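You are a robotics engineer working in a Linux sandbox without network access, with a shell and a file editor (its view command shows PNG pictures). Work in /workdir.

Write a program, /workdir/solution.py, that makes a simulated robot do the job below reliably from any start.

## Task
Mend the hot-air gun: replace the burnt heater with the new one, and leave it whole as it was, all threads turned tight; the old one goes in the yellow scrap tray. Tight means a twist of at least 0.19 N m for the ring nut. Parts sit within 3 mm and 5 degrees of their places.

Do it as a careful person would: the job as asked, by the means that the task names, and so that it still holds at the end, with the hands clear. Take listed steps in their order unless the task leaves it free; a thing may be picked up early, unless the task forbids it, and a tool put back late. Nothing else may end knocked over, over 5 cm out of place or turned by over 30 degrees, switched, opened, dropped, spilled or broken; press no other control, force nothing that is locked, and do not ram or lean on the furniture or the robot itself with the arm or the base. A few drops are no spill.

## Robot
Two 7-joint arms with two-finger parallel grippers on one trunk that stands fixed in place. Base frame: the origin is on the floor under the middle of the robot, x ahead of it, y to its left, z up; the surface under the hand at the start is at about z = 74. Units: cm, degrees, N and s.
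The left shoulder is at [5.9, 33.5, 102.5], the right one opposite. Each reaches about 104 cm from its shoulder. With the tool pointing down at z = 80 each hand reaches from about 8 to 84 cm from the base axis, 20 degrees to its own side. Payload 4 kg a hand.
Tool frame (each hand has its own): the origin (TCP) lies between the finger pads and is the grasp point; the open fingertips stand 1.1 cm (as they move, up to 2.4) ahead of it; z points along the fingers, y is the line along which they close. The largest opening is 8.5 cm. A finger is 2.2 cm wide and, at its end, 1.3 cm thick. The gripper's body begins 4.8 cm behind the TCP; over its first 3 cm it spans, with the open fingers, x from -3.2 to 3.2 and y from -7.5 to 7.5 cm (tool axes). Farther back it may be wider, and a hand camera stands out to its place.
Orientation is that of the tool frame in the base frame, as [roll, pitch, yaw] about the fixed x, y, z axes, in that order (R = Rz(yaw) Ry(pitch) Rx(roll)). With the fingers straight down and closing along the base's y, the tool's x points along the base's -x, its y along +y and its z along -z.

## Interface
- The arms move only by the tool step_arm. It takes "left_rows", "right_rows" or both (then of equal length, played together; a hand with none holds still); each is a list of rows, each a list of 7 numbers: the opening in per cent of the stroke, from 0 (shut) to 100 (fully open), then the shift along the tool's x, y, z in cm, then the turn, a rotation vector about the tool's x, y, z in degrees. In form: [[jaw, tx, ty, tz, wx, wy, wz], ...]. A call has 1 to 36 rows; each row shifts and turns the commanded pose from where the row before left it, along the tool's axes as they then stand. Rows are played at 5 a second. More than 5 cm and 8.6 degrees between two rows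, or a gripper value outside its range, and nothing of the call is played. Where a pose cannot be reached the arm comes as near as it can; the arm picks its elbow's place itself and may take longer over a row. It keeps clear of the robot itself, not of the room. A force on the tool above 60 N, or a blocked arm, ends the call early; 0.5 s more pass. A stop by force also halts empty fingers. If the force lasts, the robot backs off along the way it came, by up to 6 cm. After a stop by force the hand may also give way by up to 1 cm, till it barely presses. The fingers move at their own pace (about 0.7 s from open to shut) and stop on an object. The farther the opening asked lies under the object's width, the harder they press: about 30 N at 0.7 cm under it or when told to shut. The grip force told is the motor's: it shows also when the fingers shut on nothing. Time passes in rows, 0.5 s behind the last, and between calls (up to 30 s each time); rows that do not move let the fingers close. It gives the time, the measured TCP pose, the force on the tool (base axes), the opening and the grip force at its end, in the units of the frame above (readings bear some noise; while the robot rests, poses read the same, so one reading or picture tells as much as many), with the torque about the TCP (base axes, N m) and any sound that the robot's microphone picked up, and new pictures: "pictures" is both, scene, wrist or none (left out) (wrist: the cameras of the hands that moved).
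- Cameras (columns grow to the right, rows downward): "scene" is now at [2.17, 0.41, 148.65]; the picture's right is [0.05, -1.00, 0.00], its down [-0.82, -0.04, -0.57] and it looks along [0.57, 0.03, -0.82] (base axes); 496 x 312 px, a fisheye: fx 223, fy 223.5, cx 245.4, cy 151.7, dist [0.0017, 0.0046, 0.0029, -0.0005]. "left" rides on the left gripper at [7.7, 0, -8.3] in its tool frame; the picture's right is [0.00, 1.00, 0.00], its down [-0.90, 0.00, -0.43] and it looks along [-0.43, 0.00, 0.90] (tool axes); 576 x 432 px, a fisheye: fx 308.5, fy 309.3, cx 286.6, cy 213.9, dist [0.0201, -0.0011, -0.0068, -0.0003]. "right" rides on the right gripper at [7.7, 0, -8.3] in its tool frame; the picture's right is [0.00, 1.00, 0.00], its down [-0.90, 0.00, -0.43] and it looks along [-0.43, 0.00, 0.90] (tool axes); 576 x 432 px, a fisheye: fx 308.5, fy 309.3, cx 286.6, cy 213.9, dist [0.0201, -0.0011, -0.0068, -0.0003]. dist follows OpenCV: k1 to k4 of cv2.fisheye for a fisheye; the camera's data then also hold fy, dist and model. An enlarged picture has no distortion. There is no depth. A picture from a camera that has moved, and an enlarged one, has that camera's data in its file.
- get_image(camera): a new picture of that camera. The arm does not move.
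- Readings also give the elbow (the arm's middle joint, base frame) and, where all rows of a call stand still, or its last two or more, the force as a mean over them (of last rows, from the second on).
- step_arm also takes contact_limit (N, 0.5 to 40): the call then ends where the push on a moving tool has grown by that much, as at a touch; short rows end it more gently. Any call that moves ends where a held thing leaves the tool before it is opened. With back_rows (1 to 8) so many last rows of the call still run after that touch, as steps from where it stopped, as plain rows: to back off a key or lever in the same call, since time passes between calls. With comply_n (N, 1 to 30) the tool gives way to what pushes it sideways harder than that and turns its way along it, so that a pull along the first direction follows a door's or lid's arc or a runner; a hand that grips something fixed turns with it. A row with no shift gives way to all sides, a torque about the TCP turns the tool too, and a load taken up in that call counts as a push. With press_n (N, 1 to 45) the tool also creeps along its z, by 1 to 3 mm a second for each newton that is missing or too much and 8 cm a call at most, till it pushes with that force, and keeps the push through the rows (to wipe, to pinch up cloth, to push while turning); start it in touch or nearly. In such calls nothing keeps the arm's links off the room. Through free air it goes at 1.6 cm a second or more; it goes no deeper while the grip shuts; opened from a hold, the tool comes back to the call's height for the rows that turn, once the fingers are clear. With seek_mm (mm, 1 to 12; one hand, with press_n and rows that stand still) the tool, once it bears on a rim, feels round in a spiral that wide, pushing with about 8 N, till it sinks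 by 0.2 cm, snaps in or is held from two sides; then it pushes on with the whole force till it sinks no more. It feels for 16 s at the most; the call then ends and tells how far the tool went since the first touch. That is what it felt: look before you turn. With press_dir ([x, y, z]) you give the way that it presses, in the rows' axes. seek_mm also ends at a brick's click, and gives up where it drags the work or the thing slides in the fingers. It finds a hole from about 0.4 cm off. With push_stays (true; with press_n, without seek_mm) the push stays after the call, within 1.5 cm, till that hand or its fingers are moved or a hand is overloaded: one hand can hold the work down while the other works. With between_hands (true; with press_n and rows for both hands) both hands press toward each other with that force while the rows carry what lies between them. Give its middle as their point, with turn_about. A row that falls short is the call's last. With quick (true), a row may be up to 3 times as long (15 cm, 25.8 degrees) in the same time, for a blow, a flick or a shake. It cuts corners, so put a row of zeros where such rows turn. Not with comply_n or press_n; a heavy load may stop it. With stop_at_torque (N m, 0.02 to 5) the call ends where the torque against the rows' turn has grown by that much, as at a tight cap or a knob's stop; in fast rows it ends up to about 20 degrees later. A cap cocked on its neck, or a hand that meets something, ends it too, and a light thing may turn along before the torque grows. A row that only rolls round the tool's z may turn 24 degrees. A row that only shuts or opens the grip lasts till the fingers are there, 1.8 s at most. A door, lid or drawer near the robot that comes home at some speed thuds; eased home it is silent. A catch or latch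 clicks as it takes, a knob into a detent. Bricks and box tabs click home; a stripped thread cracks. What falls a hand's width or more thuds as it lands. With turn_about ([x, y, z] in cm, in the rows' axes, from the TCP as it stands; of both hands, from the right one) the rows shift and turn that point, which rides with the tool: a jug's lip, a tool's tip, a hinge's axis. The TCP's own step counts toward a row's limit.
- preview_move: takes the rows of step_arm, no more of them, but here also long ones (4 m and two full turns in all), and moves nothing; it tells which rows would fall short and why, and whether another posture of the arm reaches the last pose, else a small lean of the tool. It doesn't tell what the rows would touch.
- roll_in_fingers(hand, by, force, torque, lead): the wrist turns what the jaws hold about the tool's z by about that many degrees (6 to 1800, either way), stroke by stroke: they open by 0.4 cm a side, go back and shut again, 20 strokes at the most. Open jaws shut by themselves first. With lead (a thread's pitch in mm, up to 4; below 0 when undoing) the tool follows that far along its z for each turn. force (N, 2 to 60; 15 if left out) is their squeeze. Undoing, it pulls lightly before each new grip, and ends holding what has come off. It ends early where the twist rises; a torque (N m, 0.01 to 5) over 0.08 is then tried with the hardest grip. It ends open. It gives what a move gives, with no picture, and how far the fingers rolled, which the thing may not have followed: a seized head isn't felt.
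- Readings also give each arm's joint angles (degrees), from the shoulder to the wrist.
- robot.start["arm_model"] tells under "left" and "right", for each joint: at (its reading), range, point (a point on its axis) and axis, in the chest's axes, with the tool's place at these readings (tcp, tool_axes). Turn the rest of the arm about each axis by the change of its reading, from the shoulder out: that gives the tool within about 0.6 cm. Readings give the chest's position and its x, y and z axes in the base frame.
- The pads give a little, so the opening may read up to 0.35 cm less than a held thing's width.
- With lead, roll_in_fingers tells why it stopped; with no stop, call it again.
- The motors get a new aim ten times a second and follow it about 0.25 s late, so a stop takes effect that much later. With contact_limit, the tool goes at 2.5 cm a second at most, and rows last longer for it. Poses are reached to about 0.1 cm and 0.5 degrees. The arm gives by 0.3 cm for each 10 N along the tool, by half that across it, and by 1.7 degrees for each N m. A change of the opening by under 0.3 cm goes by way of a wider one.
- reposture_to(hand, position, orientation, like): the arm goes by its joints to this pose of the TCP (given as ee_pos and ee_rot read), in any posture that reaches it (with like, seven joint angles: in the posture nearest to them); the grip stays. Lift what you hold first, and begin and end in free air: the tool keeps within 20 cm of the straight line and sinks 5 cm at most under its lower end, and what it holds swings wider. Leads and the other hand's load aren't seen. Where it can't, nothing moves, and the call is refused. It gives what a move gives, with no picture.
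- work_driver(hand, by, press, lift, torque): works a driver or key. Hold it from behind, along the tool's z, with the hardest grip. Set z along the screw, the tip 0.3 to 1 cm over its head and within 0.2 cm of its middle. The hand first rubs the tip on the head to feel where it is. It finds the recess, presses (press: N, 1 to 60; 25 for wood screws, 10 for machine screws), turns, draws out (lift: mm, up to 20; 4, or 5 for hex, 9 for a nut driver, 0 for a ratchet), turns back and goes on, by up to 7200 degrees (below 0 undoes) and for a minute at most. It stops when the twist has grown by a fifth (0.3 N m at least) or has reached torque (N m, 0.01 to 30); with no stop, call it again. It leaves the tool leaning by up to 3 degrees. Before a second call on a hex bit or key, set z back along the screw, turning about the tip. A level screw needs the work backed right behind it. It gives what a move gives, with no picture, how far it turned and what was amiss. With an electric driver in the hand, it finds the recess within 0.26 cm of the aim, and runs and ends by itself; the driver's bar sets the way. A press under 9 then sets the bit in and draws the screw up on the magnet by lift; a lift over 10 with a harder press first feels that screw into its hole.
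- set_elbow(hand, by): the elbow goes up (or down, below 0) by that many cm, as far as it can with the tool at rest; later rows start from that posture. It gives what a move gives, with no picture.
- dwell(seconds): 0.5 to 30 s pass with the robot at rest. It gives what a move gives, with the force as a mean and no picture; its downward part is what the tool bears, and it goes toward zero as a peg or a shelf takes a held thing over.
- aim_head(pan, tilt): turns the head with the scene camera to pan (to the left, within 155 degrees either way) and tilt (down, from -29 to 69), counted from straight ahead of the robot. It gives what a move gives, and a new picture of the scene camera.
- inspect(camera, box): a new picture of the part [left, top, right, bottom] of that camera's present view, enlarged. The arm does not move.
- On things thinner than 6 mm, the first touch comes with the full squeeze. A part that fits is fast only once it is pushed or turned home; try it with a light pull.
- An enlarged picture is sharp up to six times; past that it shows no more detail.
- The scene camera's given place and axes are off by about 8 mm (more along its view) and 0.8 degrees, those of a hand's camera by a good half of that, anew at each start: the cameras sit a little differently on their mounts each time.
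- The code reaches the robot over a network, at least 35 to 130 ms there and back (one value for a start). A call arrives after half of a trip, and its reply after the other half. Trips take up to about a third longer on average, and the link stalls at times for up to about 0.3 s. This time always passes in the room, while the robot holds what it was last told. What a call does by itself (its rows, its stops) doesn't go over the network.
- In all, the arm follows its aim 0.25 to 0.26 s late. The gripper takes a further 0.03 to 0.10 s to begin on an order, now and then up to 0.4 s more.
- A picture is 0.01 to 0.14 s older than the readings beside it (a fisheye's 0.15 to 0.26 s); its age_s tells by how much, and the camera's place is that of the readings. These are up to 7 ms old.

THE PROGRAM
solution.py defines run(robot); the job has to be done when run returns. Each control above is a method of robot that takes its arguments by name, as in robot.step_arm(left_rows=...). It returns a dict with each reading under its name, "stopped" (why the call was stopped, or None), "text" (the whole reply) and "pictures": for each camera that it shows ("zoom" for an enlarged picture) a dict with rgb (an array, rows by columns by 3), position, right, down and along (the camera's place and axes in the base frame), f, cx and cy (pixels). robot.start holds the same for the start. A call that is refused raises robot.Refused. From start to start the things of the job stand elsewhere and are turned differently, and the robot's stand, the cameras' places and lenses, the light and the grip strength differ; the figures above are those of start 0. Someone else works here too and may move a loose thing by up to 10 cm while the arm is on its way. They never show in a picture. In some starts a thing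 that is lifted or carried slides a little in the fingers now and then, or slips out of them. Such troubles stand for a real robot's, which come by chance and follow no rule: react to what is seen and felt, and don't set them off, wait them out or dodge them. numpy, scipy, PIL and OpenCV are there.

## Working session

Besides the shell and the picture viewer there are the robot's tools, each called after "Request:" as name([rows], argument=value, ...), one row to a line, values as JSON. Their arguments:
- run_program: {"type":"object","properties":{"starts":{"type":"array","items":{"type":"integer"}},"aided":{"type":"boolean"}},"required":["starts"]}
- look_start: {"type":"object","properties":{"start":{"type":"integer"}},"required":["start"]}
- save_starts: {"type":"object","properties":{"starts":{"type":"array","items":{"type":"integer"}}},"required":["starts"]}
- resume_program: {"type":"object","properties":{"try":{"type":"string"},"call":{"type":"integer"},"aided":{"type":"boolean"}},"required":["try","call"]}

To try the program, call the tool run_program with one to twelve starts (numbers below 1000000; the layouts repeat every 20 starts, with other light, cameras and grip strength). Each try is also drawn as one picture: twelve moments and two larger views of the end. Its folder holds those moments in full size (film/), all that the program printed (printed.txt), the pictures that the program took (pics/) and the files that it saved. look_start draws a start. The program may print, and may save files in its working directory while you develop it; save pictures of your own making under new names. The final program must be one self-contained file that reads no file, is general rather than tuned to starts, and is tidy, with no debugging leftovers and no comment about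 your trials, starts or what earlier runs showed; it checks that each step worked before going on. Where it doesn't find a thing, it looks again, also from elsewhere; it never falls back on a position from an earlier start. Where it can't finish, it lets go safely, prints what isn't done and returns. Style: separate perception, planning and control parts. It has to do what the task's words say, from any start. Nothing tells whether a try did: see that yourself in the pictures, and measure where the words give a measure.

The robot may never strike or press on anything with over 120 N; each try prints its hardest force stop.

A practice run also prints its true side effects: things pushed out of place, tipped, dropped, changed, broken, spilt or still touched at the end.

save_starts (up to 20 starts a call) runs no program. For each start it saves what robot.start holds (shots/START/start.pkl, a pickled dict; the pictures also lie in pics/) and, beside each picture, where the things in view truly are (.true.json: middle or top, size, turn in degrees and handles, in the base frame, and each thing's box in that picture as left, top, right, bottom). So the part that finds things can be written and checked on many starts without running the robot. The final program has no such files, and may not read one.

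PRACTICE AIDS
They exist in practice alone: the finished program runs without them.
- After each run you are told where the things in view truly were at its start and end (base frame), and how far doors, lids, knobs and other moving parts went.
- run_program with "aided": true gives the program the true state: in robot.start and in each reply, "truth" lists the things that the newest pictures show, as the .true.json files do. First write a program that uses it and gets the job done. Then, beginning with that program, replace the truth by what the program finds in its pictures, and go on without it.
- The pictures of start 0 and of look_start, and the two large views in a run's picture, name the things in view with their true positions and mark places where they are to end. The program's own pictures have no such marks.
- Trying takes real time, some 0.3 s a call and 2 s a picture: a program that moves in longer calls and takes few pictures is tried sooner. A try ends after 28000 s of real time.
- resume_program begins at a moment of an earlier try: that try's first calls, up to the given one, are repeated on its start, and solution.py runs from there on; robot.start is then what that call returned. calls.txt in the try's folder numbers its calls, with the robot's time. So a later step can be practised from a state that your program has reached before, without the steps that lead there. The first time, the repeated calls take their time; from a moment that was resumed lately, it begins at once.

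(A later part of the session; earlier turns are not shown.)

Request:
run_program(starts=[118,106,17,4,8,12], aided=true)

```text
start 118: the program ran to its end; ended at 741 s after 377 calls; force stops 0; side effects: none; picture: runs/046_start118/film.png
truly, at the start (base frame, cm): new heater middle [40.3, 9.5, 79.2], turned -90.0 degrees; steel barrel middle [48.3, -2.5, 92.4], turned -90.0 degrees; air nozzle middle [48.3, -2.5, 97.0], turned -90.0 degrees; ring nut middle [48.3, -2.5, 89.0], turned -90.0 degrees; scrap yellow top [49.7, 9.1, 75.3], turned -178.0 degrees; hot-air gun handle middle [48.3, -2.5, 82.0], turned -90.0 degrees
truly, at the end (base frame, cm): new heater middle [48.3, -2.5, 90.7], turned -89.0 degrees; mica hood middle [48.3, -2.6, 91.7], turned -83.0 degrees; steel barrel middle [48.3, -2.5, 92.4], turned -78.0 degrees; heat shield ring middle [48.3, -2.6, 89.3], turned -64.0 degrees; air nozzle middle [48.3, -2.5, 97.0], turned -78.0 degrees; ring nut middle [48.3, -2.5, 89.0], turned -158.0 degrees; burnt heater middle [50.1, 9.0, 76.2], turned 93.0 degrees; scrap yellow top [49.8, 9.1, 75.3], turned -178.0 degrees; hot-air gun handle middle [48.3, -2.5, 82.0], turned -91.0 degrees; yellow scrap tray middle [49.8, 9.1, 76.1], turned -178.0 degrees; hot-air gun board middle [47.4, -2.5, 76.5], turned -90.0 degrees; hot-air gun leaflet middle [75.7, 18.1, 87.3], turned -97.0 degrees
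dropped: the barrel has left the hand
dropped: the barrel has left the hand
The gun is mended.

start 106: the program ran to its end; ended at 697 s after 349 calls; force stops 0; side effects: none; picture: runs/046_start106/film.png
truly, at the start (base frame, cm): new heater middle [50.3, 14.5, 79.2], turned -90.0 degrees; steel barrel middle [58.3, 2.5, 92.4], turned -90.0 degrees; air nozzle middle [58.3, 2.5, 97.0], turned -90.0 degrees; ring nut middle [58.3, 2.5, 89.0], turned -90.0 degrees; scrap yellow top [43.6, 6.9, 75.3], turned 22.0 degrees; hot-air gun handle middle [58.3, 2.5, 82.0], turned -90.0 degrees; yellow scrap tray middle [43.6, 6.9, 76.1], turned 22.0 degrees; hot-air gun board middle [57.3, 2.5, 76.5], turned -90.0 degrees
truly, at the end (base frame, cm): new heater middle [58.3, 2.5, 90.7], turned -92.0 degrees; mica hood middle [58.3, 2.4, 91.7], turned -81.0 degrees; steel barrel middle [58.3, 2.5, 92.4], turned -84.0 degrees; heat shield ring middle [58.3, 2.4, 89.3], turned -96.0 degrees; air nozzle middle [58.3, 2.5, 97.0], turned -84.0 degrees; ring nut middle [58.3, 2.5, 89.0], turned 91.0 degrees; burnt heater middle [43.3, 6.9, 76.2], turned -68.0 degrees; scrap yellow top [43.6, 6.9, 75.3], turned 22.0 degrees; hot-air gun handle middle [58.3, 2.5, 82.0], turned -92.0 degrees; yellow scrap tray middle [43.6, 6.9, 76.1], turned 22.0 degrees; hot-air gun board middle [57.3, 2.5, 76.5], turned -90.0 degrees
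The gun is mended.

start 17: the program ran to its end; ended at 710 s after 348 calls; force stops 0; side effects: none; picture: runs/046_start17/film.png
truly, at the start (base frame, cm): new heater middle [50.3, 14.5, 79.2], turned -90.0 degrees; steel barrel middle [58.3, 2.5, 92.4], turned -90.0 degrees; air nozzle middle [58.3, 2.5, 97.0], turned -90.0 degrees; ring nut middle [58.3, 2.5, 89.0], turned -90.0 degrees; scrap yellow top [45.8, 6.8, 75.3], turned -14.0 degrees; yellow scrap tray middle [45.8, 6.8, 76.1], turned -14.0 degrees; hot-air gun handle middle [58.3, 2.5, 82.0], turned -90.0 degrees
truly, at the end (base frame, cm): new heater middle [58.2, 2.5, 90.7], turned -94.0 degrees; mica hood middle [58.2, 2.5, 91.7], turned -91.0 degrees; steel barrel middle [58.2, 2.4, 92.4], turned -91.0 degrees; heat shield ring middle [58.2, 2.4, 89.3], turned -92.0 degrees; air nozzle middle [58.2, 2.4, 97.0], turned -91.0 degrees; ring nut middle [58.3, 2.5, 89.0], turned 60.0 degrees; burnt heater middle [46.0, 7.0, 76.2], turned -103.0 degrees; scrap yellow top [45.8, 6.8, 75.3], turned -14.0 degrees; hot-air gun handle middle [58.3, 2.5, 82.0], turned -92.0 degrees; yellow scrap tray middle [45.8, 6.8, 76.1], turned -14.0 degrees; hot-air gun board middle [57.3, 2.5, 76.5], turned -90.0 degrees; hot-air gun leaflet middle [87.9, 29.0, 87.3], turned -77.0 degrees
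dropped: the barrel has left the hand
The gun is mended.

start 4: the program ran to its end; ended at 700 s after 357 calls; force stops 0; side effects: none; picture: runs/046_start4/film.png
truly, at the start (base frame, cm): new heater middle [55.3, 9.5, 79.2], turned -90.0 degrees; steel barrel middle [63.3, -2.5, 92.4], turned -90.0 degrees; air nozzle middle [63.3, -2.5, 97.0], turned -90.0 degrees; ring nut middle [63.3, -2.5, 89.0], turned -90.0 degrees; scrap yellow top [54.7, -15.3, 75.3], turned -90.0 degrees
truly, at the end (base frame, cm): steel barrel middle [63.3, -2.5, 92.4], turned -80.0 degrees; heat shield ring middle [63.4, -2.5, 89.3], turned -77.0 degrees; air nozzle middle [63.3, -2.5, 97.0], turned -80.0 degrees; ring nut middle [63.3, -2.5, 89.0], turned 93.0 degrees; burnt heater middle [54.9, -15.1, 76.2], turned 180.0 degrees; scrap yellow top [54.7, -15.3, 75.3], turned -90.0 degrees; hot-air gun handle middle [63.3, -2.5, 82.0], turned -92.0 degrees; hot-air gun board middle [62.3, -2.5, 76.5], turned -90.0 degrees; hot-air gun leaflet middle [91.3, 19.1, 87.3], turned -89.0 degrees
The gun is mended.

start 8: the program ran to its end; ended at 709 s after 372 calls; force stops 0; side effects: none; picture: runs/046_start8/film.png
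truly, at the start (base frame, cm): new heater middle [45.3, 4.5, 79.2], turned -90.0 degrees; steel barrel middle [53.3, -7.5, 92.4], turned -90.0 degrees; air nozzle middle [53.3, -7.5, 97.0], turned -90.0 degrees; ring nut middle [53.3, -7.5, 89.0], turned -90.0 degrees; scrap yellow top [42.5, -5.4, 75.3], turned 80.0 degrees; hot-air gun handle middle [53.3, -7.5, 82.0], turned -90.0 degrees; yellow scrap tray middle [42.5, -5.4, 76.1], turned 80.0 degrees; hot-air gun board middle [52.3, -7.5, 76.5], turned -90.0 degrees
truly, at the end (base frame, cm): new heater middle [53.4, -7.5, 90.7], turned -89.0 degrees; mica hood middle [53.4, -7.5, 91.7], turned -74.0 degrees; steel barrel middle [53.3, -7.5, 92.4], turned -76.0 degrees; heat shield ring middle [53.4, -7.5, 89.3], turned -80.0 degrees; air nozzle middle [53.3, -7.5, 97.0], turned -76.0 degrees; ring nut middle [53.4, -7.5, 89.0], turned 101.0 degrees; burnt heater middle [42.9, -5.4, 76.2], turned -9.0 degrees; scrap yellow top [42.6, -5.4, 75.3], turned 80.0 degrees; hot-air gun handle middle [53.4, -7.5, 82.0], turned -91.0 degrees; hot-air gun leaflet middle [77.6, 6.5, 87.3], turned -90.0 degrees; yellow scrap tray middle [42.6, -5.4, 76.1], turned 80.0 degrees; hot-air gun board middle [52.4, -7.5, 76.5], turned -90.0 degrees
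dropped: the barrel doesn't stand where it was put
The gun is mended.

start 12: the program ran to its end; ended at 732 s after 386 calls; force stops 0; side effects: none; picture: runs/046_start12/film.png
truly, at the start (base frame, cm): new heater middle [40.3, 14.5, 79.2], turned -90.0 degrees; steel barrel middle [48.3, 2.5, 92.4], turned -90.0 degrees; air nozzle middle [48.3, 2.5, 97.0], turned -90.0 degrees; ring nut middle [48.3, 2.5, 89.0], turned -90.0 degrees; scrap yellow top [56.4, -0.1, 75.3], turned -83.0 degrees; hot-air gun handle middle [48.3, 2.5, 82.0], turned -90.0 degrees
truly, at the end (base frame, cm): mica hood middle [48.3, 2.5, 91.7], turned -92.0 degrees; steel barrel middle [48.3, 2.5, 92.4], turned -94.0 degrees; heat shield ring middle [48.3, 2.4, 89.3], turned -94.0 degrees; air nozzle middle [48.3, 2.5, 97.0], turned -94.0 degrees; ring nut middle [48.3, 2.5, 89.0], turned 96.0 degrees; burnt heater middle [56.0, -0.7, 76.1], turned 10.0 degrees; scrap yellow top [56.4, -0.1, 75.3], turned -83.0 degrees; hot-air gun handle middle [48.3, 2.5, 82.0], turned -92.0 degrees; hot-air gun board middle [47.3, 2.5, 76.5], turned -90.0 degrees; hot-air gun leaflet middle [74.6, 27.5, 87.3], turned -90.0 degrees; yellow scrap tray middle [56.4, -0.1, 76.1], turned -83.0 degrees
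dropped: the barrel doesn't stand where it was put
The gun is mended.
```

```bash
cd /workdir; cat build.sh; ls; ls runs | tail; wc -l src/*.py
```

```text
#!/bin/bash
cd /workdir; if [ "$1" = dev ]; then cat src/*.py dev/hooks.py > solution.py; else cat src/*.py > solution.py; fi; python3 -m py_compile solution.py
__pycache__
build.sh
dev
keep
m.png
m2.png
pics
runs
shots
solution.py
src
src_v1
src_v2
src_v3
src_v4
start0
042_start118
043_start118
044_start118
045_start118
046_start106
046_start118
046_start12
046_start17
046_start4
046_start8
  100 src/10_geometry.py
  110 src/20_shapes.py
  249 src/30_vision.py
  244 src/35_scene.py
  436 src/40_planning.py
  144 src/50_control.py
  682 src/60_job.py
 1965 total
```

```bash
cd /workdir; cat src/60_job.py
```

```text
# ======================================================================================
# Control: the job
# ======================================================================================
NUT_WIDTH, NUT_GRIP, NUT_GAP = 4.3, 3.5, 5.7
TIGHT_TORQUE = 0.42     # N m; safely over the 0.19 that is asked, far under what the fingers can pass on
DRAGGING_TORQUE = 0.7   # N m; a nut that binds this hard may drag the board along, so the gun is looked for anew
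SLIDE_MARGIN = 1.5      # a part is carried this much higher than it needs, in case it slides down in the fingers
ELBOW_UP = [0, 35, -30, 70, 15, 80, 130]    # joint angles of a posture from which all the work is in reach
SURVEY = [((-5, 4, 19), 15, 95), ((-3, 8, 19), 90, 85), ((-1, 7, 19), 160, 75),
          ((-3, 12, 17), 95, 75), ((-2, 14, 11.5), 88, 45), ((0, 10, 6.5), 85, 20)]


class Job:
    def __init__(self, robot):
        self.robot = robot
        self.hand, self.idle = Hand(robot, "left"), Hand(robot, "right")
        self.cameras, self.reach = Cameras(robot, self.hand), Reach(robot.start, "left")
        self.bench = None
        self.usual = self.swing = None  # the azimuth that the hand works from, and its range at the nut
        self.nut_home = None            # height of the tight nut over the neck
        self.nut_undone = False         # whether the nut has been turned off its thread
        self.ribs = None                # where the handle's ribs show, counted from the neck
        self.part = self.held = None    # what the hand holds, and its pose in tool axes
        self.unturned = None            # the azimuth at which the held part is turned as it was at first
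        self.turns = {}                 # part: by how much it stands turned
        self.lookouts = []              # poses of the tool high over the bench, each with a picture from the outset

    # ---------------------------------------------------------------- looking round
    def find_gun(self):
        """The barrel's sighting in the head's camera."""
        level = 75.0
        for pan, tilt in ((0, 55), (-25, 52), (25, 52), (0, 40), (0, 67)):
            self.cameras.aim_head(pan, tilt)
            whole = View(self.cameras.head)
            middle = whole.cast(whole.centre, level + NECK_HEIGHT)
            view = self.cameras.close_from_head([middle], 29)
            for foot in sweep(view, BARREL, middle, 30, count=3):
                close = self.cameras.close_from_head([foot + BARREL.middle * UP], 8)
                sighting = close and sight_upright(close, BARREL, foot, 0.8, depth=2.4)
                if sighting and sighting.quality > GOOD_FIT:
                    return sighting
        raise Failure("the gun is nowhere to be seen")

    def survey(self):
        """Looks at the bench from all round, which also tells how the cameras really sit."""
        hand, cameras = self.hand, self.cameras
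        self.idle.move(Pose([32, -28, 123], FINGERS_DOWN))
        from_head = self.find_gun()
        neck = from_head.pose.p
        hand.take_posture(Pose(neck + (-5, 4, 24), attitude(15, 95)), ELBOW_UP)
        sightings = []
        for index, (offset, azimuth, dip) in enumerate(SURVEY):
            hand.move(Pose(neck + offset, attitude(azimuth, dip)))
            if index == 3:
                continue
            if index < 3:
                self.lookouts.append((hand.aim, cameras.wide().picture))
            sighting = cameras.upright(BARREL, neck, 1.8 if sightings else 3.2, depth=2.4, step=0.12)
            if sighting:
                sightings.append(sighting)
                neck = np.mean([s.pose.p for s in sightings], 0)
        if len(sightings) < 3:
            raise Failure("the hand's camera doesn't see the gun clearly")
        cameras.mount, neck = calibrate(sightings, neck, 10)
        cameras.head_mount, _ = calibrate([from_head], neck, 0.001)
        bench = self.bench = Bench(neck)
        bench.places = {part: Pose(neck + part.seat * UP) for part in (BARREL_SET, MICA_HOOD, OLD_ELEMENT)}
        self.nut_home, self.ribs = self.nut_height(), self.see_ribs() - neck
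        self.map_bench([View(picture, cameras.mount) for _, picture in self.lookouts[::2]])
        self.usual = plan_usual_azimuth(bench, self.reach)
        self.swing = plan_swing(bench, self.reach)

    def map_bench(self, views):
        """Finds the leaflet, the mat, the tray and the new heater in these two wide views, or else in further ones."""
        bench = self.bench
        bench.leaflet = find_leaflet(views[1], bench.centre) or find_leaflet(views[0], bench.centre)
        bench.mat = find_mat(views, bench.centre)
        if bench.mat is None:
            bench.mat = find_mat(list(self.overviews()), bench.centre)
        if bench.mat is None:
            raise Failure("the mat is nowhere to be seen")
        bench.spots = plan_spots(bench, views)
        self.find_tray(views)
        feet = [foot for view in views for foot in sweep(view, SEATED_HEATER, bench.centre + RACK_HEIGHT * UP, 30, count=1)]
        if len(feet) == 2 and np.linalg.norm(feet[0] - feet[1]) < 1:
            bench.places[NEW_ELEMENT] = Pose(np.mean(feet, 0))
        elif not any(self.find_standing(view, NEW_ELEMENT, bench.level + RACK_HEIGHT) for view in self.overviews()):
            raise Failure("the new heater is nowhere to be seen")
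        bench.rack = bench.places[NEW_ELEMENT].p

    def overviews(self):
        """Wide pictures of the bench from high up, one viewpoint after the other."""
        for tool, _ in self.lookouts:
            self.travel(tool, None if self.part else FULL_GAP)
            yield self.cameras.wide()

    def find_tray(self, views=()):
        def best_of(views):
            sightings = [find_tray(view, self.bench.centre) for view in views]
            return max((s for s in sightings if s), key=lambda s: s.quality, default=None)

        best = best_of(views)
        later = self.overviews()
        while not best or best.quality < 0.6:
            view = next(later, None)
            if view is None:
                raise Failure("the scrap tray is nowhere to be seen")
            best = best_of([view])
        self.bench.tray = Pose(best.pose.p, turn([0, 0, bearing(best.pose.R[:, 0])]))

    def find_standing(self, view, part, level):
        """Searches the overview for the part, standing with its foot about at that level. True if its place is known then."""
        for foot in sweep(view, part.standing, self.bench.neck * FLAT + level * UP, 30, count=3):
            sighting = self.cameras.upright(part.standing, foot, 0.8, depth=1.2)
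            if sighting and sighting.quality > 0.7 and not self.bench.neighbour(sighting.pose.p, 2, but=part):
                self.bench.note(part, sighting.pose.p)
                return True
        return False

    def find_fallen(self, part):
        """Searches the bench for a part that has fallen. Gives its sighting if it lies; if it stands, notes its place."""
        bench, cameras, best = self.bench, self.cameras, None
        for view, earlier in zip(self.overviews(), (View(picture, cameras.mount) for _, picture in self.lookouts)):
            if self.find_standing(view, part, bench.level):
                return None
            for spot in find_changes(view, earlier, bench.centre + part.width / 2 * UP):
                close = cameras.close([spot], 8)
                sighting = close and find_lying(close, part.lying, spot)
                if not sighting or not is_new(sighting, view, earlier) or (part is NEW_ELEMENT and not is_pale(sighting)):
                    continue
                if sighting.quality > CLEAR_FIT:
                    return sighting
                if sighting.quality > (best.quality if best else SURE_FIT):
                    best = sighting
        if best is None:
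            raise Failure(f"the {part.name} is nowhere to be seen")
        return best

    def settle(self, sighting):
        """The sighting's pose; over the gun, where parts have to meet, the head's camera has a say."""
        near = np.linalg.norm((sighting.pose.p - self.bench.neck) * FLAT) < 4
        return self.cameras.with_head(sighting) if near else sighting.pose

    def locate(self, shape, foot, reach, **options):
        """The foot of the upright shape near that place, or None if it isn't there."""
        sighting = self.cameras.upright(shape, foot, reach, **options)
        return sighting and self.settle(sighting)

    def see_ribs(self):
        """Where the head's camera sees the handle's ribs."""
        expected = self.bench.neck - RIBS_DEPTH * UP
        for margin in (14, 20, 28):
            seen = find_ribs(self.cameras.close_from_head([expected], margin), expected)
            if seen is not None:
                return seen
        raise Failure("the gun's handle is nowhere to be seen")

    def watch_gun(self):
        """Follows the gun if it has been pushed since the hand's camera last saw it."""
        neck = self.see_ribs() - self.ribs
        if np.linalg.norm(neck - self.bench.neck) > 0.7:
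            self.bench.move_gun(neck)

    def nut_height(self):
        """Height of the nut's lower edge over the neck's top."""
        neck = self.bench.neck
        view = self.cameras.close([neck + 1.5 * UP, neck - UP], 3.5)
        sighting = Sighting(view, NUT, Pose(neck - 0.8 * UP))
        sighting.search(lattice((0.15, 0.15, 1.0), (0.05, 0.05, 0.05)), 0.05)
        sighting.refine([0.1, 0.1, 1, 0.3, 0.3, 1], prior=Pose(neck))
        return sighting.pose.p[2] - neck[2]

    def feel_hold(self):
        """Makes sure that the fingers still have the part between them."""
        if self.part and self.hand.reply["stopped"]:
            self.hand.set_gap(self.hand.gap)
        if self.part and abs(self.hand.opening - self.part.width) > 0.5:
            part, self.part = self.part, None
            raise Dropped(part, "has left the hand")

    def check_hold(self):
        """Looks how the part sits in the fingers now."""
        part, pose = self.part, self.hand.pose @ self.held
        view = self.cameras.close([pose.along(part.shape.height), pose.p], part.shape.radius + 1.2)
        tool = self.cameras.tool_at(view)
        sighting = sight_held(view, tool, part, self.held)
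        if sighting.quality > 0.45:
            self.held = tool.inverse() @ self.settle(sighting)

    # ---------------------------------------------------------------- moving
    def move(self, *corners, **options):
        arrived = self.hand.move(*corners, **options)
        self.feel_hold()
        return arrived

    def route(self, goal, gap=None):
        load = self.part and self.part.balls(self.held)
        gap = self.part.width if self.part else max(self.hand.gap, gap or 0)
        return plan_route(self.bench, self.reach, self.hand.aim, goal, gap, load)

    def can_reach(self, goal, height, gap=None):
        """Whether the arm can go to so far over the goal and then down to it."""
        return self.hand.can_follow(*self.route(goal.shifted(height * UP), gap), goal)

    def travel(self, goal, gap=None):
        if not self.move(*self.route(goal, gap), gap=gap):
            raise Failure("the arm was stopped on its way")
        self.hand.raise_elbow(self.bench.level + 22)

    def lower(self, goal, force=3.0):
        """Goes down to the goal and a little farther, till it touches. Gives how far over the goal that was."""
        self.move(goal.shifted(-0.6 * UP), step=0.4, contact_limit=force)
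        return self.hand.pose.p[2] - goal.p[2]

    def lift(self, height):
        self.move(self.hand.aim.shifted(height * UP), step=1.0)
        self.check_hold()

    def let_go(self, gap):
        part, self.part = self.part, None
        self.bench.places[part] = Pose((self.hand.pose @ self.held).p)
        self.hand.set_gap(gap)

    def let_stand(self):
        """Lets go of the upright part, draws the hand back and looks where the part stands."""
        part = self.part
        self.let_go(working_gap(part))
        self.move(backed(self.hand.aim), step=1.5)
        seen = self.locate(part.standing, self.bench.places[part].p, 1.5, depth=1.2)
        if not seen:
            raise Dropped(part, "doesn't stand where it was put")
        self.bench.note(part, seen.p)

    # ---------------------------------------------------------------- handling parts
    def approach(self, part, foot, wanted, blocked=()):
        """The azimuth and dip for an upright part; where there is no clear way to it, one that may brush something."""
        for rooms in ((1.0, 0.3), (-0.2, -0.7)):
            approach = plan_approach(self.bench, self.reach, part, foot, wanted, blocked, rooms)
            if approach:
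                return approach
        raise Failure(f"the hand can't get at the {part.name}")

    def face(self, part, gap, wanted, blocked=()):
        """Brings the open hand before an upright part and looks exactly where that stands. Gives its azimuth and dip."""
        bench = self.bench
        for _ in range(5):
            foot = bench.places[part].p
            approach = self.approach(part, foot, wanted, blocked)
            self.travel(backed(side_grasp(part, foot, *approach)), gap)
            seen = self.locate(part.standing, foot, 1.5)
            if seen:
                bench.note(part, seen.p)
                if np.linalg.norm(seen.p - foot) < 0.8:
                    return approach
            elif not any(self.find_standing(view, part, foot[2]) for view in self.overviews()):
                raise Dropped(part, "no longer stands")
        raise Failure(f"the {part.name} isn't seen clearly")

    def take(self, part, shallow=0.0):
        """Grips an upright part from the side."""
        hand, bench = self.hand, self.bench
        turned, blocked = self.turns.get(part, 0), []
        for _ in range(5):
            azimuth, dip = self.face(part, working_gap(part), self.usual + turned, blocked)
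            grasp = backed(side_grasp(part, bench.places[part].p, azimuth, dip), shallow)
            if self.move(grasp, step=0.5, contact_limit=4):
                hand.set_gap(part.width - 0.8)
                if abs(hand.opening - part.width) < 0.4:
                    self.part, self.held = part, hand.pose.inverse() @ bench.places.pop(part)
                    self.held.p[1], self.unturned = 0, azimuth - turned
                    return
                hand.set_gap(working_gap(part))
            elif hand.reply["stopped"]:
                blocked.append(azimuth)
            self.move(backed(grasp))
        raise Failure(f"the {part.name} could not be gripped")

    def park(self, *avoid):
        """Stands the held part on a free spot. avoid: points, each with the distance to keep from it."""
        part, avoid = self.part, list(avoid)
        for _ in range(4):
            spot, azimuth = plan_parking(self.bench, self.reach, part, self.usual, avoid)
            hover = (part.skirt + 1.8) * UP
            self.travel(placing(self.held, spot + hover + SLIDE_MARGIN * UP, azimuth))
< truncated lines 287-349 >
...----------------- parts that have fallen
    def hover_over(self, part, pose, to_stand, blocked=()):
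        """Brings the open hand over the best grasp of the lying part that is unlike the blocked ones. Gives it, or None."""
        gap = part.width + PICKING_PLAY
        grasps = [grasp for grasp in plan_picking(self.bench, self.reach, part, pose, to_stand, 0.3 if to_stand else -1.2)
                  if all(np.linalg.norm(grasp.along(-8) - other.along(-8)) > 2.5 for other in blocked)]
        for grasp in grasps[:6]:
            if self.can_reach(grasp, PICKING_HOVER, gap):
                self.travel(grasp.shifted(PICKING_HOVER * UP), gap)
                return grasp
        return None

    def pick_up(self, part, from_above):
        """Grips a lying part from above, if it can be done with its top toward the camera. True if it is known to be so."""
        hand, shape = self.hand, part.lying
        choices = [(False, True), (True, True), (False, False)] if part.shape.holes else [(False, True), (False, False)]
        for flipped, to_stand in choices[-1:] if part is OLD_ELEMENT else choices:
            def oriented(pose):
                return end_for_end(shape, pose) if flipped else pose

            pose = from_above.pose
            if not self.hover_over(part, oriented(pose), to_stand):
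                continue
            view = self.cameras.close([pose.p, pose.along(shape.height)], 3.5)
            near = sight_lying(view, shape, pose, 2.0, 2.4, hand=(hand.pose, hand.gap))
            if to_stand and part.shape.holes and not shows_holes(view, part.shape, oriented(near.pose)):
                continue
            pose = oriented(fuse(from_above, near) if near.quality > GOOD_FIT else pose)
            if self.reach_down(part, pose, to_stand):
                self.grip(part, pose)
                self.move(hand.aim.shifted(PICKING_HOVER * UP), step=1.0)
                return to_stand
        raise Failure(f"the hand can't get at the {part.name} where it lies")

    def reach_down(self, part, pose, to_stand):
        """Brings the open fingers down round the lying part, in another way if they meet something. True if they got there."""
        blocked = []
        for _ in range(4):
            grasp = self.hover_over(part, pose, to_stand, blocked)
            if grasp is None:
                break
            if self.lower(grasp) < 1.2:
                self.move(self.hand.aim.shifted(0.25 * UP))
                return True
            blocked.append(grasp)
            self.move(grasp.shifted(PICKING_HOVER * UP), step=1.0)
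        return False

    def make_room(self, part, pose):
        """Takes away another part that stands close to this one, which is at that pose. True if there was one."""
        bench, middle = self.bench, pose.along(part.shape.middle)
        neighbour = bench.neighbour(middle, 9, but=part)
        if neighbour is None:
            return False
        bench.places[part] = pose
        self.take(neighbour)
        self.lift(3)
        self.park((middle, 11))
        return True

    def grip(self, part, pose):
        """Shuts the fingers on the part, which is at that pose."""
        self.hand.set_gap(part.width - 0.8)
        self.part, self.held, self.unturned = part, self.hand.pose.inverse() @ pose, self.usual
        self.held.p[1] = 0
        self.feel_hold()

    def lay_aside(self):
        """Lays a part that was picked up as it lay on a spot where the hand gets at it better."""
        part, hand = self.part, self.hand
        goals = plan_relaying(self.bench, self.reach, part, self.held, attitude_angles(hand.aim.R)[1])
        goal = next((goal for goal in goals if self.can_reach(goal, PICKING_HOVER)), None)
        if goal is None:
            raise Failure(f"there is no room to lay the {part.name} down")
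        self.travel(goal.shifted(PICKING_HOVER * UP))
        self.lower(goal.shifted(-UP), force=2.0)
        self.let_go(part.width + PICKING_PLAY)
        self.move(goal.shifted(PICKING_HOVER * UP), step=1.0)

    def recover_from_gun(self, part):
        """True if the part has fallen on to the gun. Unless it sits in its place there, it is taken down."""
        bench = self.bench
        home, rise = bench.neck + part.seat * UP, part.engage + part.skirt
        bench.places[part] = Pose(home + rise * UP)
        self.travel(backed(side_grasp(part, home + rise / 2 * UP, self.usual), 11), FULL_GAP)
        del bench.places[part]
        seated = self.cameras.upright(part.standing, home, 0.5)
        if seated and seated.quality > CLEAR_FIT and seated.pose.p[2] < home[2] + 0.4:
            bench.note(part, self.settle(seated).p)
            self.face(part, working_gap(part), self.usual)
            return True
        view = self.cameras.close([home, home + (rise + part.shape.height) * UP], 3.5)
        sighting = sight_perched(view, part.standing, home, rise)
        if sighting.quality < SURE_FIT:
            return False
        pose = coaxial(Pose(home), self.settle(sighting))
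        grasp = pose @ side_grasp(part, np.zeros(3), self.usual)
        self.move(backed(grasp, 9))
        self.move(grasp, step=0.5, gap=working_gap(part) + 1, contact_limit=4)
        self.grip(part, pose)
        self.move(self.hand.aim.shifted((home[2] + rise + 1.5 - pose.p[2]) * pose.R[:, 2]), step=0.8)
        self.check_hold()
        self.park()
        return True

    def recover_from_bench(self, part):
        """Finds the part on the bench and stands it up if it lies. The burnt heater stays in the tray, or else in the hand."""
        bench = self.bench
        for _ in range(6):
            bench.places.pop(part, None)
            sighting = self.find_fallen(part)
            if sighting is None:
                if not plan_approach(bench, self.reach, part, bench.places[part].p, self.usual):
                    self.make_room(part, bench.places[part])
                return
            pose = sighting.pose
            if part is OLD_ELEMENT and bench.in_tray(pose.p, pose.along(HEATER.height)):
                return
            if not plan_picking(bench, self.reach, part, pose, False, 0.7) and self.make_room(part, pose):
                continue
            top_up = self.pick_up(part, sighting)
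            if part is OLD_ELEMENT:
                return
            if top_up:
                self.check_hold()
                if can_stand(self.held):
                    return self.park()
            self.lay_aside()
        raise Failure(f"the {part.name} could not be stood up again")

    def recover(self, part):
        """Draws the hand back and up from where the part was lost, then sees where that has gone."""
        hand = self.hand
        self.bench.places.pop(part, None)
        hand.set_gap(max(hand.gap, part.width + PICKING_PLAY))
        self.move(backed(hand.aim), step=1.0, contact_limit=4)
        self.move(Pose(hand.aim.p * FLAT + self.lookouts[0][0].p[2] * UP, hand.aim.R))
        if not self.recover_from_gun(part):
            self.recover_from_bench(part)

    # ---------------------------------------------------------------- the ring nut
    def at_nut(self, azimuth):
        return Pose(self.bench.neck + 0.65 * UP, attitude(azimuth, SIDE_DIP))

    def go_to_nut(self):
        for _ in range(3):
            self.face(BARREL_SET, NUT_GAP, self.usual)
            self.travel(backed(self.at_nut(self.usual)))
            if self.move(self.at_nut(self.usual), step=0.5, contact_limit=5):
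                return
            self.move(backed(self.hand.aim), step=1.5)
        raise Failure("something is in the way at the nut")

    def leave_nut(self):
        self.hand.set_gap(NUT_GAP)
        self.move(self.at_nut(self.usual))
        self.move(backed(self.hand.aim, 8), step=1.5)

    def regrip_nut(self, azimuth):
        """Opens, swings to the azimuth and grips the nut."""
        hand = self.hand
        for _ in range(3):
            poses = [hand.aim] + glide(hand.aim, self.at_nut(azimuth), swing=8.5)
            hand.play(poses + poses[-1:], [NUT_GAP] * len(poses) + [NUT_GRIP])
            if abs(hand.opening - NUT_WIDTH) < 0.5:
                return
            self.leave_nut()
            self.go_to_nut()
        raise Failure("the nut is not between the fingers")

    def turn_nut(self, *angles):
        """Turns the nut by these angles, stroke by stroke; an angle over 0 undoes it."""
        hand = self.hand
        self.go_to_nut()
        for angle in angles:
            start, end = self.swing if angle > 0 else self.swing[::-1]
            for _ in range(int(np.ceil(angle / (end - start)))):
                self.regrip_nut(start)
                hand.play(glide(hand.aim, self.at_nut(end), swing=8.5))
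                if abs(hand.torque[2]) > DRAGGING_TORQUE:
                    self.leave_nut()
                    self.go_to_nut()
        self.leave_nut()

    def undo_nut(self):
        """Turns the nut off its thread. One that was off before may have caught there, so it is first turned on a little."""
        if self.nut_undone:
            self.turn_nut(-70, 300)
        else:
            self.turn_nut(360 * NUT_TRAVEL / THREAD_PITCH + 90)
        self.nut_undone = True

    def do_up_nut(self):
        """Turns the nut on till it holds against the twist that counts as tight."""
        hand, (low, high) = self.hand, self.swing
        self.go_to_nut()
        for _ in range(int(2 * 360 * NUT_TRAVEL / THREAD_PITCH / (high - low))):
            self.regrip_nut(high)
            if hand.play(glide(hand.aim, self.at_nut(low), swing=8.5), stop_at_torque=0.2):
                continue
            for azimuth in np.arange(attitude_angles(hand.aim.R)[0], low, -2.5)[1:]:
                hand.play([self.at_nut(azimuth)])
                if hand.torque[2] > TIGHT_TORQUE:
                    self.leave_nut()
                    return
                if hand.torque[2] < 0.08:
                    break
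        raise Failure("the nut doesn't come tight")

    # ---------------------------------------------------------------- the steps
    def raise_barrel(self, height, step):
        """Lifts the held barrel. True if the handle stays behind."""
        before = self.see_ribs()
        self.move(self.hand.aim.shifted(height * UP), step=step)
        return np.linalg.norm(self.see_ribs() - before) < 0.4

    def shed_hood(self):
        """Wiggles the lifted barrel as long as the mica hood is wedged in it. True if the hood is down then.

        A barrel that has slid down in the fingers isn't wiggled, since they would work its nozzle loose.
        """
        neck, wiggles = self.bench.neck, 4 * list(plan_wiggles(self.hand.aim))
        while not hood_is_down(self.cameras.close_from_head([neck], 5), neck):
            self.check_hold()
            if not wiggles or grip_height(self.held) > BARREL_SET.grip + 1.2:
                return False
            self.hand.play(wiggles.pop(0))
            self.feel_hold()
        return True

    def remove_barrel(self):
        if not self.bench.in_gun(BARREL_SET):
            return
        for _ in range(6):
            self.undo_nut()
            self.take(BARREL_SET)
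            seated = self.hand.aim
            if self.raise_barrel(1.7, 0.4) and all(self.raise_barrel(height, 0.8) and self.shed_hood() for height in (2.7, 4.0)):
                self.lift(0.6)
                return self.park()
            self.lower(seated)
            self.let_stand()
        raise Failure("the barrel doesn't come off")

    def remove_hood(self):
        if self.bench.in_gun(MICA_HOOD):
            self.take(MICA_HOOD)
            self.lift(MICA_HOOD.engage + 1.2)
            self.park()

    def remove_heater(self):
        if OLD_ELEMENT in self.bench.places:
            self.take(OLD_ELEMENT, SHALLOW)
            self.lift(SOCKET_DEPTH + 1.5)
        if self.part:
            self.discard()
        self.travel(backed(side_grasp(NEW_ELEMENT, self.bench.neck - SOCKET_DEPTH * UP, self.usual)))
        self.watch_gun()
        seen = self.locate(NECK, self.bench.neck, 0.6)
        if seen:
            self.bench.move_gun(seen.p)

    def install(self, part):
        for attempt in itertools.count():
            if self.bench.is_home(part):
                return
            if attempt == 3:
                raise Failure(f"the {part.name} doesn't sit in its place")
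            clear = part.engage + part.skirt + 1.0 if self.bench.in_gun(part) else 3
            self.take(part)
            self.lift(clear)
            self.fit()

    def tighten(self):
        for _ in range(3):
            self.do_up_nut()
            self.travel(Pose(self.bench.neck + SURVEY[-1][0], attitude(*SURVEY[-1][1:])))
            if self.nut_height() < self.nut_home + 0.25:
                return
            self.turn_nut(360)
        raise Failure("the nut binds before it is home")

    def withdraw(self):
        """Sets down what the hand still holds, and takes the hand clear of the bench."""
        hand = self.hand
        if self.part and can_stand(self.held):
            with contextlib.suppress(Failure):
                self.park()
        if self.part:
            hand.move(hand.aim.shifted(-30 * UP), step=0.5, contact_limit=3)
            self.let_go(self.part.width + LAYING_PLAY)
        if hand.gap == NUT_GRIP:
            hand.set_gap(NUT_GAP)
        if self.bench:
            self.move(backed(hand.aim, 5), step=1.5)
            self.travel(Pose(self.bench.neck + (-3, 18, 22), attitude(85, 50)))

    def carry_out(self, step):
        """Does the step; if a part falls on the way, recovers it and goes on from there."""
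        fallen = None
        for _ in range(6):
            try:
                if fallen:
                    self.recover(fallen.part)
                return step()
            except Dropped as drop:
                fallen = drop
        raise fallen

    def steps(self):
        return [("look over the bench", self.survey),
                ("take off the ring nut and the barrel", self.remove_barrel),
                ("take off the mica hood", self.remove_hood),
                ("put the burnt heater in the scrap tray", self.remove_heater),
                ("fit the new heater", lambda: self.install(NEW_ELEMENT)),
                ("put the mica hood back", lambda: self.install(MICA_HOOD)),
                ("put the barrel back", lambda: self.install(BARREL_SET)),
                ("turn the ring nut tight", self.tighten)]


def run(robot):
    job = Job(robot)
    steps = job.steps()
    try:
        while steps:
            job.carry_out(steps[0][1])
            del steps[0]
        print("The gun is mended.")
    except Exception as failure:
        print(f"Stopped: {failure}. Not done: {'; '.join(name for name, _ in steps)}.")
    try:
        job.withdraw()
    except Exception as failure:
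        print(f"The hand isn't clear of the bench: {failure}.")
```

```bash
cd /workdir; sed -n 335,345p src/40_planning.py; awk 'length>130{print FILENAME": "FNR": "length}' src/*.py; cat runs/046_start8/log.txt | tail -80
```

```text
def plan_picking(bench, reach, part, pose, to_stand, least=0.3):
    """Poses of the tool that grip a lying part from above with at least that room, the best first.

    to_stand: so that the part can be stood up.
    """
    if to_stand:
        ways = [(height, 180, pose.lean + dip) for dip in (SIDE_DIP, SIDE_DIP + 8, SIDE_DIP - 6) for height in part.holds if height > 4]
    else:
        ways = [(height, end, dip) for dip in (90, 70, 50, 35) for height in part.holds for end in (180, 0)]
    balls, options = bench.balls(but=[part]), []
    for (rank, (height, end, dip)), bank in itertools.product(enumerate(ways), (0, -10, 10)):
src/40_planning.py: 24: 134
src/40_planning.py: 41: 132
src/40_planning.py: 240: 132
src/40_planning.py: 341: 136
[198 394] raise 4.0 True
[199 394]    hood_is_down False
[200 394]   held steel barrel err [ 0.1  -0.11  0.14] tilt 0.3/0 q 0.95 grip [-0.07  0.03  0.1 ] slid [-0.04  0.06  0.14]
[201 394]     fused steel barrel err [ 0.1  -0.09  0.2 ] tilt 0.4/0 q2 0.68 by [0.01 0.   0.05]
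[203 398]    hood_is_down False
[204 398]   held steel barrel err [ 0.09 -0.11  0.16] tilt 0.6/0 q 0.93 grip [-0.07  0.03  0.11] slid [-0.05  0.01  0.03]
[205 398]     fused steel barrel err [ 0.1  -0.08  0.21] tilt 0.5/0 q2 0.69 by [0.   0.02 0.05]
[206 403]    *moved mica hood [53.4 -7.5 94.2] -> [53.4 -7.5 91.7] 0
[207 403]    hood_is_down True
[209 404]   held steel barrel err [ 0.11 -0.07  0.1 ] tilt 0.2/0 q 0.92 grip [-0.06  0.03  0.11] slid [-0.04  0.    0.03]
[210 404]     fused steel barrel err [ 0.11 -0.04  0.15] tilt 0.1/0 q2 0.69 by [0.   0.02 0.05]
[212 409]   held steel barrel err [ 0.08 -0.11  0.13] tilt 0.2/0 q 0.91 grip [-0.06  0.03  0.1 ] slid [-0.04  0.    0.03]
[214 413]    !step_arm row 9 contact [55.09, 3.15, 79.64] [-0.3, 0.6, 0.4] 2.59
[215 414] lower 0.01
[218 417]   see steel barrel err [ 0.06 -0.12  0.12] tilt 0.4/0 q 0.93 off [ 0.09 -0.1   0.03]
[218 417] park  [55.21  9.78 82.02] [88. 20.  0.] q [-38.  82. -57.  91. -16.  41. 117.] elbow [ 39.  59. 109.]
[220 420]   see mica hood err [ 0.04 -0.04  0.06] tilt 0.8/0 q 0.97 off [-0.03 -0.09  0.02]
[221 420]     fused mica hood err [0.04 0.05 0.14] tilt 0.4/0 q2 0.72 by [0.01 0.07 0.09]
[223 426] take  [53.3  -7.43 93.16] [88. 20.  0.] q [-21.  71. -65.  95. -25.  24. 106.] elbow [ 43.  48. 116.]
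[225 428]   held mica hood err [ 0.08 -0.12  0.02] tilt 0.8/0 q 0.95 grip [-0.15  0.04  0.2 ] slid [-0.15  0.06  0.15]
[226 428]     fused mica hood err [ 0.08 -0.07  0.11] tilt 0.5/0 q2 0.65 by [0.   0.04 0.09]
[228 434]   held mica hood err [ 0.01 -0.12  0.1 ] tilt 0.7/0 q 0.94 grip [-0.12  0.04  0.17] slid [-0.04  0.01  0.05]
[230 438]    !step_arm row 8 contact [57.94, 9.06, 79.46] [-1.2, -0.4, 0.9] 2.06
[231 438] lower -0.05
[234 442]   see mica hood err [ 0.13 -0.01  0.03] tilt 0.7/0 q 0.99 off [0.14 0.04 0.05]
[234 442] park  [58.11 15.69 81.82] [88. 20.  0.] q [-40.  82. -55.  82. -14.  52. 116.] elbow [ 37.  60. 109.]
[236 444]   see burnt heater err [ 0.09 -0.01  0.12] tilt 0.4/0 q 0.98 off [-0.07 -0.17  0.08]
[237 444]     fused burnt heater err [0.1  0.06 0.15] tilt 0.4/0 q2 0.83 by [0.03 0.09 0.03]
[239 450] take  [53.4  -6.7  93.28] [88. 20.  0.] q [-22.  71. -65.  95. -25.  25. 107.] elbow [ 42.  49. 117.]
[241 452]   held burnt heater err [ 0.05 -0.15 -0.02] tilt 1.0/0 q 0.84 grip [-0.21  0.04  1.09] slid [-0.2   0.1   0.16]
[242 452]     fused burnt heater err [ 0.05 -0.04  0.13] tilt 0.8/0 q2 0.76 by [0.01 0.11 0.15]
[245 458]   held burnt heater err [ 0.09  0.05 -0.1 ] tilt 80.5/80 q 0.85 grip [-0.21  0.03  1.1 ] slid [-0.11  0.    0.17]
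[246 458]   tray (array([42.7 , -5.46, 74.83]), 81, 1.0) [42.5, -5.4, 75.3]
[248 466]    !step_arm row 10 contact [42.42, -7.82, 78.12] [0.1, -0.2, 0.5] 1.68
[249 467] lower 0.86
[252 471]    tray_is_filled True
[252 471] discard  [42.33 -7.77 92.12] [ 80. 100.   0.] q [ 45.  44. -16.  67.  18.  78.  39.] elbow [ 27.  13. 133.]
[254 474]   ribs [ 0.07 -0.06  0.  ]
[255 474]   see hot-air gun handle err [-0.08 -0.04  0.01] tilt 0.6/0 q 0.86 off [-0.06 -0.13 -0.03]
[256 474]     fused hot-air gun handle err [-0.05  0.01  0.09] tilt 0.4/0 q2 0.68 by [-0.    0.05  0.08]
[258 477]   see new heater err [0.04 0.01 0.19] tilt 0.6/0 q 0.96 off [-0.04  0.08  0.15]
[260 482] take  [45.38  4.58 81.49] [88. 20. -0.] q [-40.  86. -61. 111. -14.  20. 119.] elbow [ 38.  61. 106.]
[262 484]   held new heater err [ 0.   -0.04  0.11] tilt 1.0/0 q 0.91 grip [-0.13  0.04  0.22] slid [-0.16  0.14  0.12]
[264 487]   held new heater err [ 0.04 -0.07  0.04] tilt 0.0/1 q 0.95 grip [-0.14  0.04  0.23] slid [-0.02 -0.01  0.01]
[265 487]     fused new heater err [0.04 0.01 0.24] tilt 0.1/1 q2 0.81 by [0.01 0.09 0.1 ]
[266 487]   ribs [ 0.09 -0.01  0.  ]
[268 492]    !step_arm row 9 contact [53.4, -7.39, 93.0] [-0.9, 0.2, 1.5] 1.64
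[269 493] lower 0.05
[272 496]   see new heater err [ 0.09 -0.02  0.09] tilt 0.3/0 q 0.86 off [ 0.11 -0.14  0.01]
[273 496]     fused new heater err [0.09 0.07 0.13] tilt 0.4/0 q2 0.82 by [0.02 0.11 0.04]
[273 496] fit  [53.62 -0.87 95.27] [88. 19. -1.] q [-30.  70. -67.  97. -21.  31. 105.] elbow [ 40.  53. 118.]
[275 499]   see mica hood err [ 0.12 -0.07  0.06] tilt 0.7/0 q 0.98 off [-0.   -0.06  0.03]
[277 505] take  [58.08  8.97 79.35] [88. 20. -0.] q [-34.  86. -57.  84. -13.  43. 116.] elbow [ 40.  57. 106.]
[279 506]   held mica hood err [ 0.08 -0.11  0.04] tilt 0.7/0 q 0.93 grip [-0.06  0.04  0.06] slid [-0.1   0.04  0.  ]
[281 510]   held mica hood err [ 0.04 -0.15  0.06] tilt 0.4/0 q 0.90 grip [-0.09  0.04  0.09] slid [-0.03  0.    0.02]
[282 510]     fused mica hood err [ 0.04 -0.07  0.19] tilt 0.2/0 q2 0.68 by [0.   0.05 0.13]
[283 510]   ribs [ 0.06 -0.01  0.  ]
[285 517]    !step_arm row 19 contact [53.44, -7.65, 93.04] [0.4, 0.0, 0.5] 2.09
[286 518] lower 0.02
[289 521]   see mica hood err [ 0.1  -0.1   0.02] tilt 1.1/0 q 0.97 off [ 0.07 -0.05 -0.03]
[290 521]     fused mica hood err [0.09 0.01 0.14] tilt 0.6/0 q2 0.70 by [0.   0.09 0.12]
[290 521] fit  [53.66 -1.04 95.52] [88. 20.  0.] q [-29.  69. -67.  96. -20.  32. 103.] elbow [ 40.  53. 118.]
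[292 524]   see steel barrel err [ 0.06 -0.08  0.12] tilt 0.4/0 q 0.90 off [0.   0.04 0.  ]
[294 529] take  [55.12  3.1  79.64] [88. 20.  0.] q [-31.  87. -60.  90. -13.  33. 115.] elbow [ 42.  55. 105.]
[296 531]   held steel barrel err [ 0.08 -0.15  0.11] tilt 0.4/0 q 0.94 grip [-0.1   0.03  0.06] slid [-0.06  0.06 -0.04]
[298 534]   held steel barrel err [ 0.01 -0.03  0.1 ] tilt 0.5/0 q 0.93 grip [-0.1   0.03  0.06] slid [-0.  0. -0.]
[299 534]     fused steel barrel err [ 0.02 -0.01  0.13] tilt 0.4/0 q2 0.69 by [0.   0.02 0.03]
[300 534]   ribs [ 0.02 -0.01  0.  ]
[302 542]    !step_arm row 22 contact [53.5, -7.59, 93.32] [-0.1, 0.2, 0.7] 2.62
[303 542] lower 0.01
[306 546]   see steel barrel err [ 0.05 -0.12  0.11] tilt 0.5/0 q 0.92 off [ 0.05 -0.1   0.02]
[307 546]     fused steel barrel err [0.06 0.01 0.18] tilt 0.5/0 q2 0.70 by [0.01 0.16 0.07]
[307 546] fit  [53.75 -1.03 95.75] [88. 20. -0.] q [-29.  69. -68.  96. -19.  32. 101.] elbow [ 39.  53. 118.]
[309 548]   see steel barrel err [ 0.04 -0.1   0.12] tilt 0.5/0 q 0.93 off [-0.03 -0.14 -0.06]
[310 548]     fused steel barrel err [0.05 0.01 0.18] tilt 0.4/0 q2 0.72 by [0.02 0.13 0.06]
[362 698]    !step_arm row 4 the torque grew by the amount asked [53.5, -7.58, 89.25] [0.2, 0.5, -0.2] 4.2
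[365 700] twist 0.64
[368 704] do_up_nut  [53.8   0.05 92.04] [87. 20.  0.] q [-31.  76. -70.  96.  -8.  31.  97.] elbow [ 40.  55. 113.]
[370 705] nut_height -0.75
The gun is mended.
```

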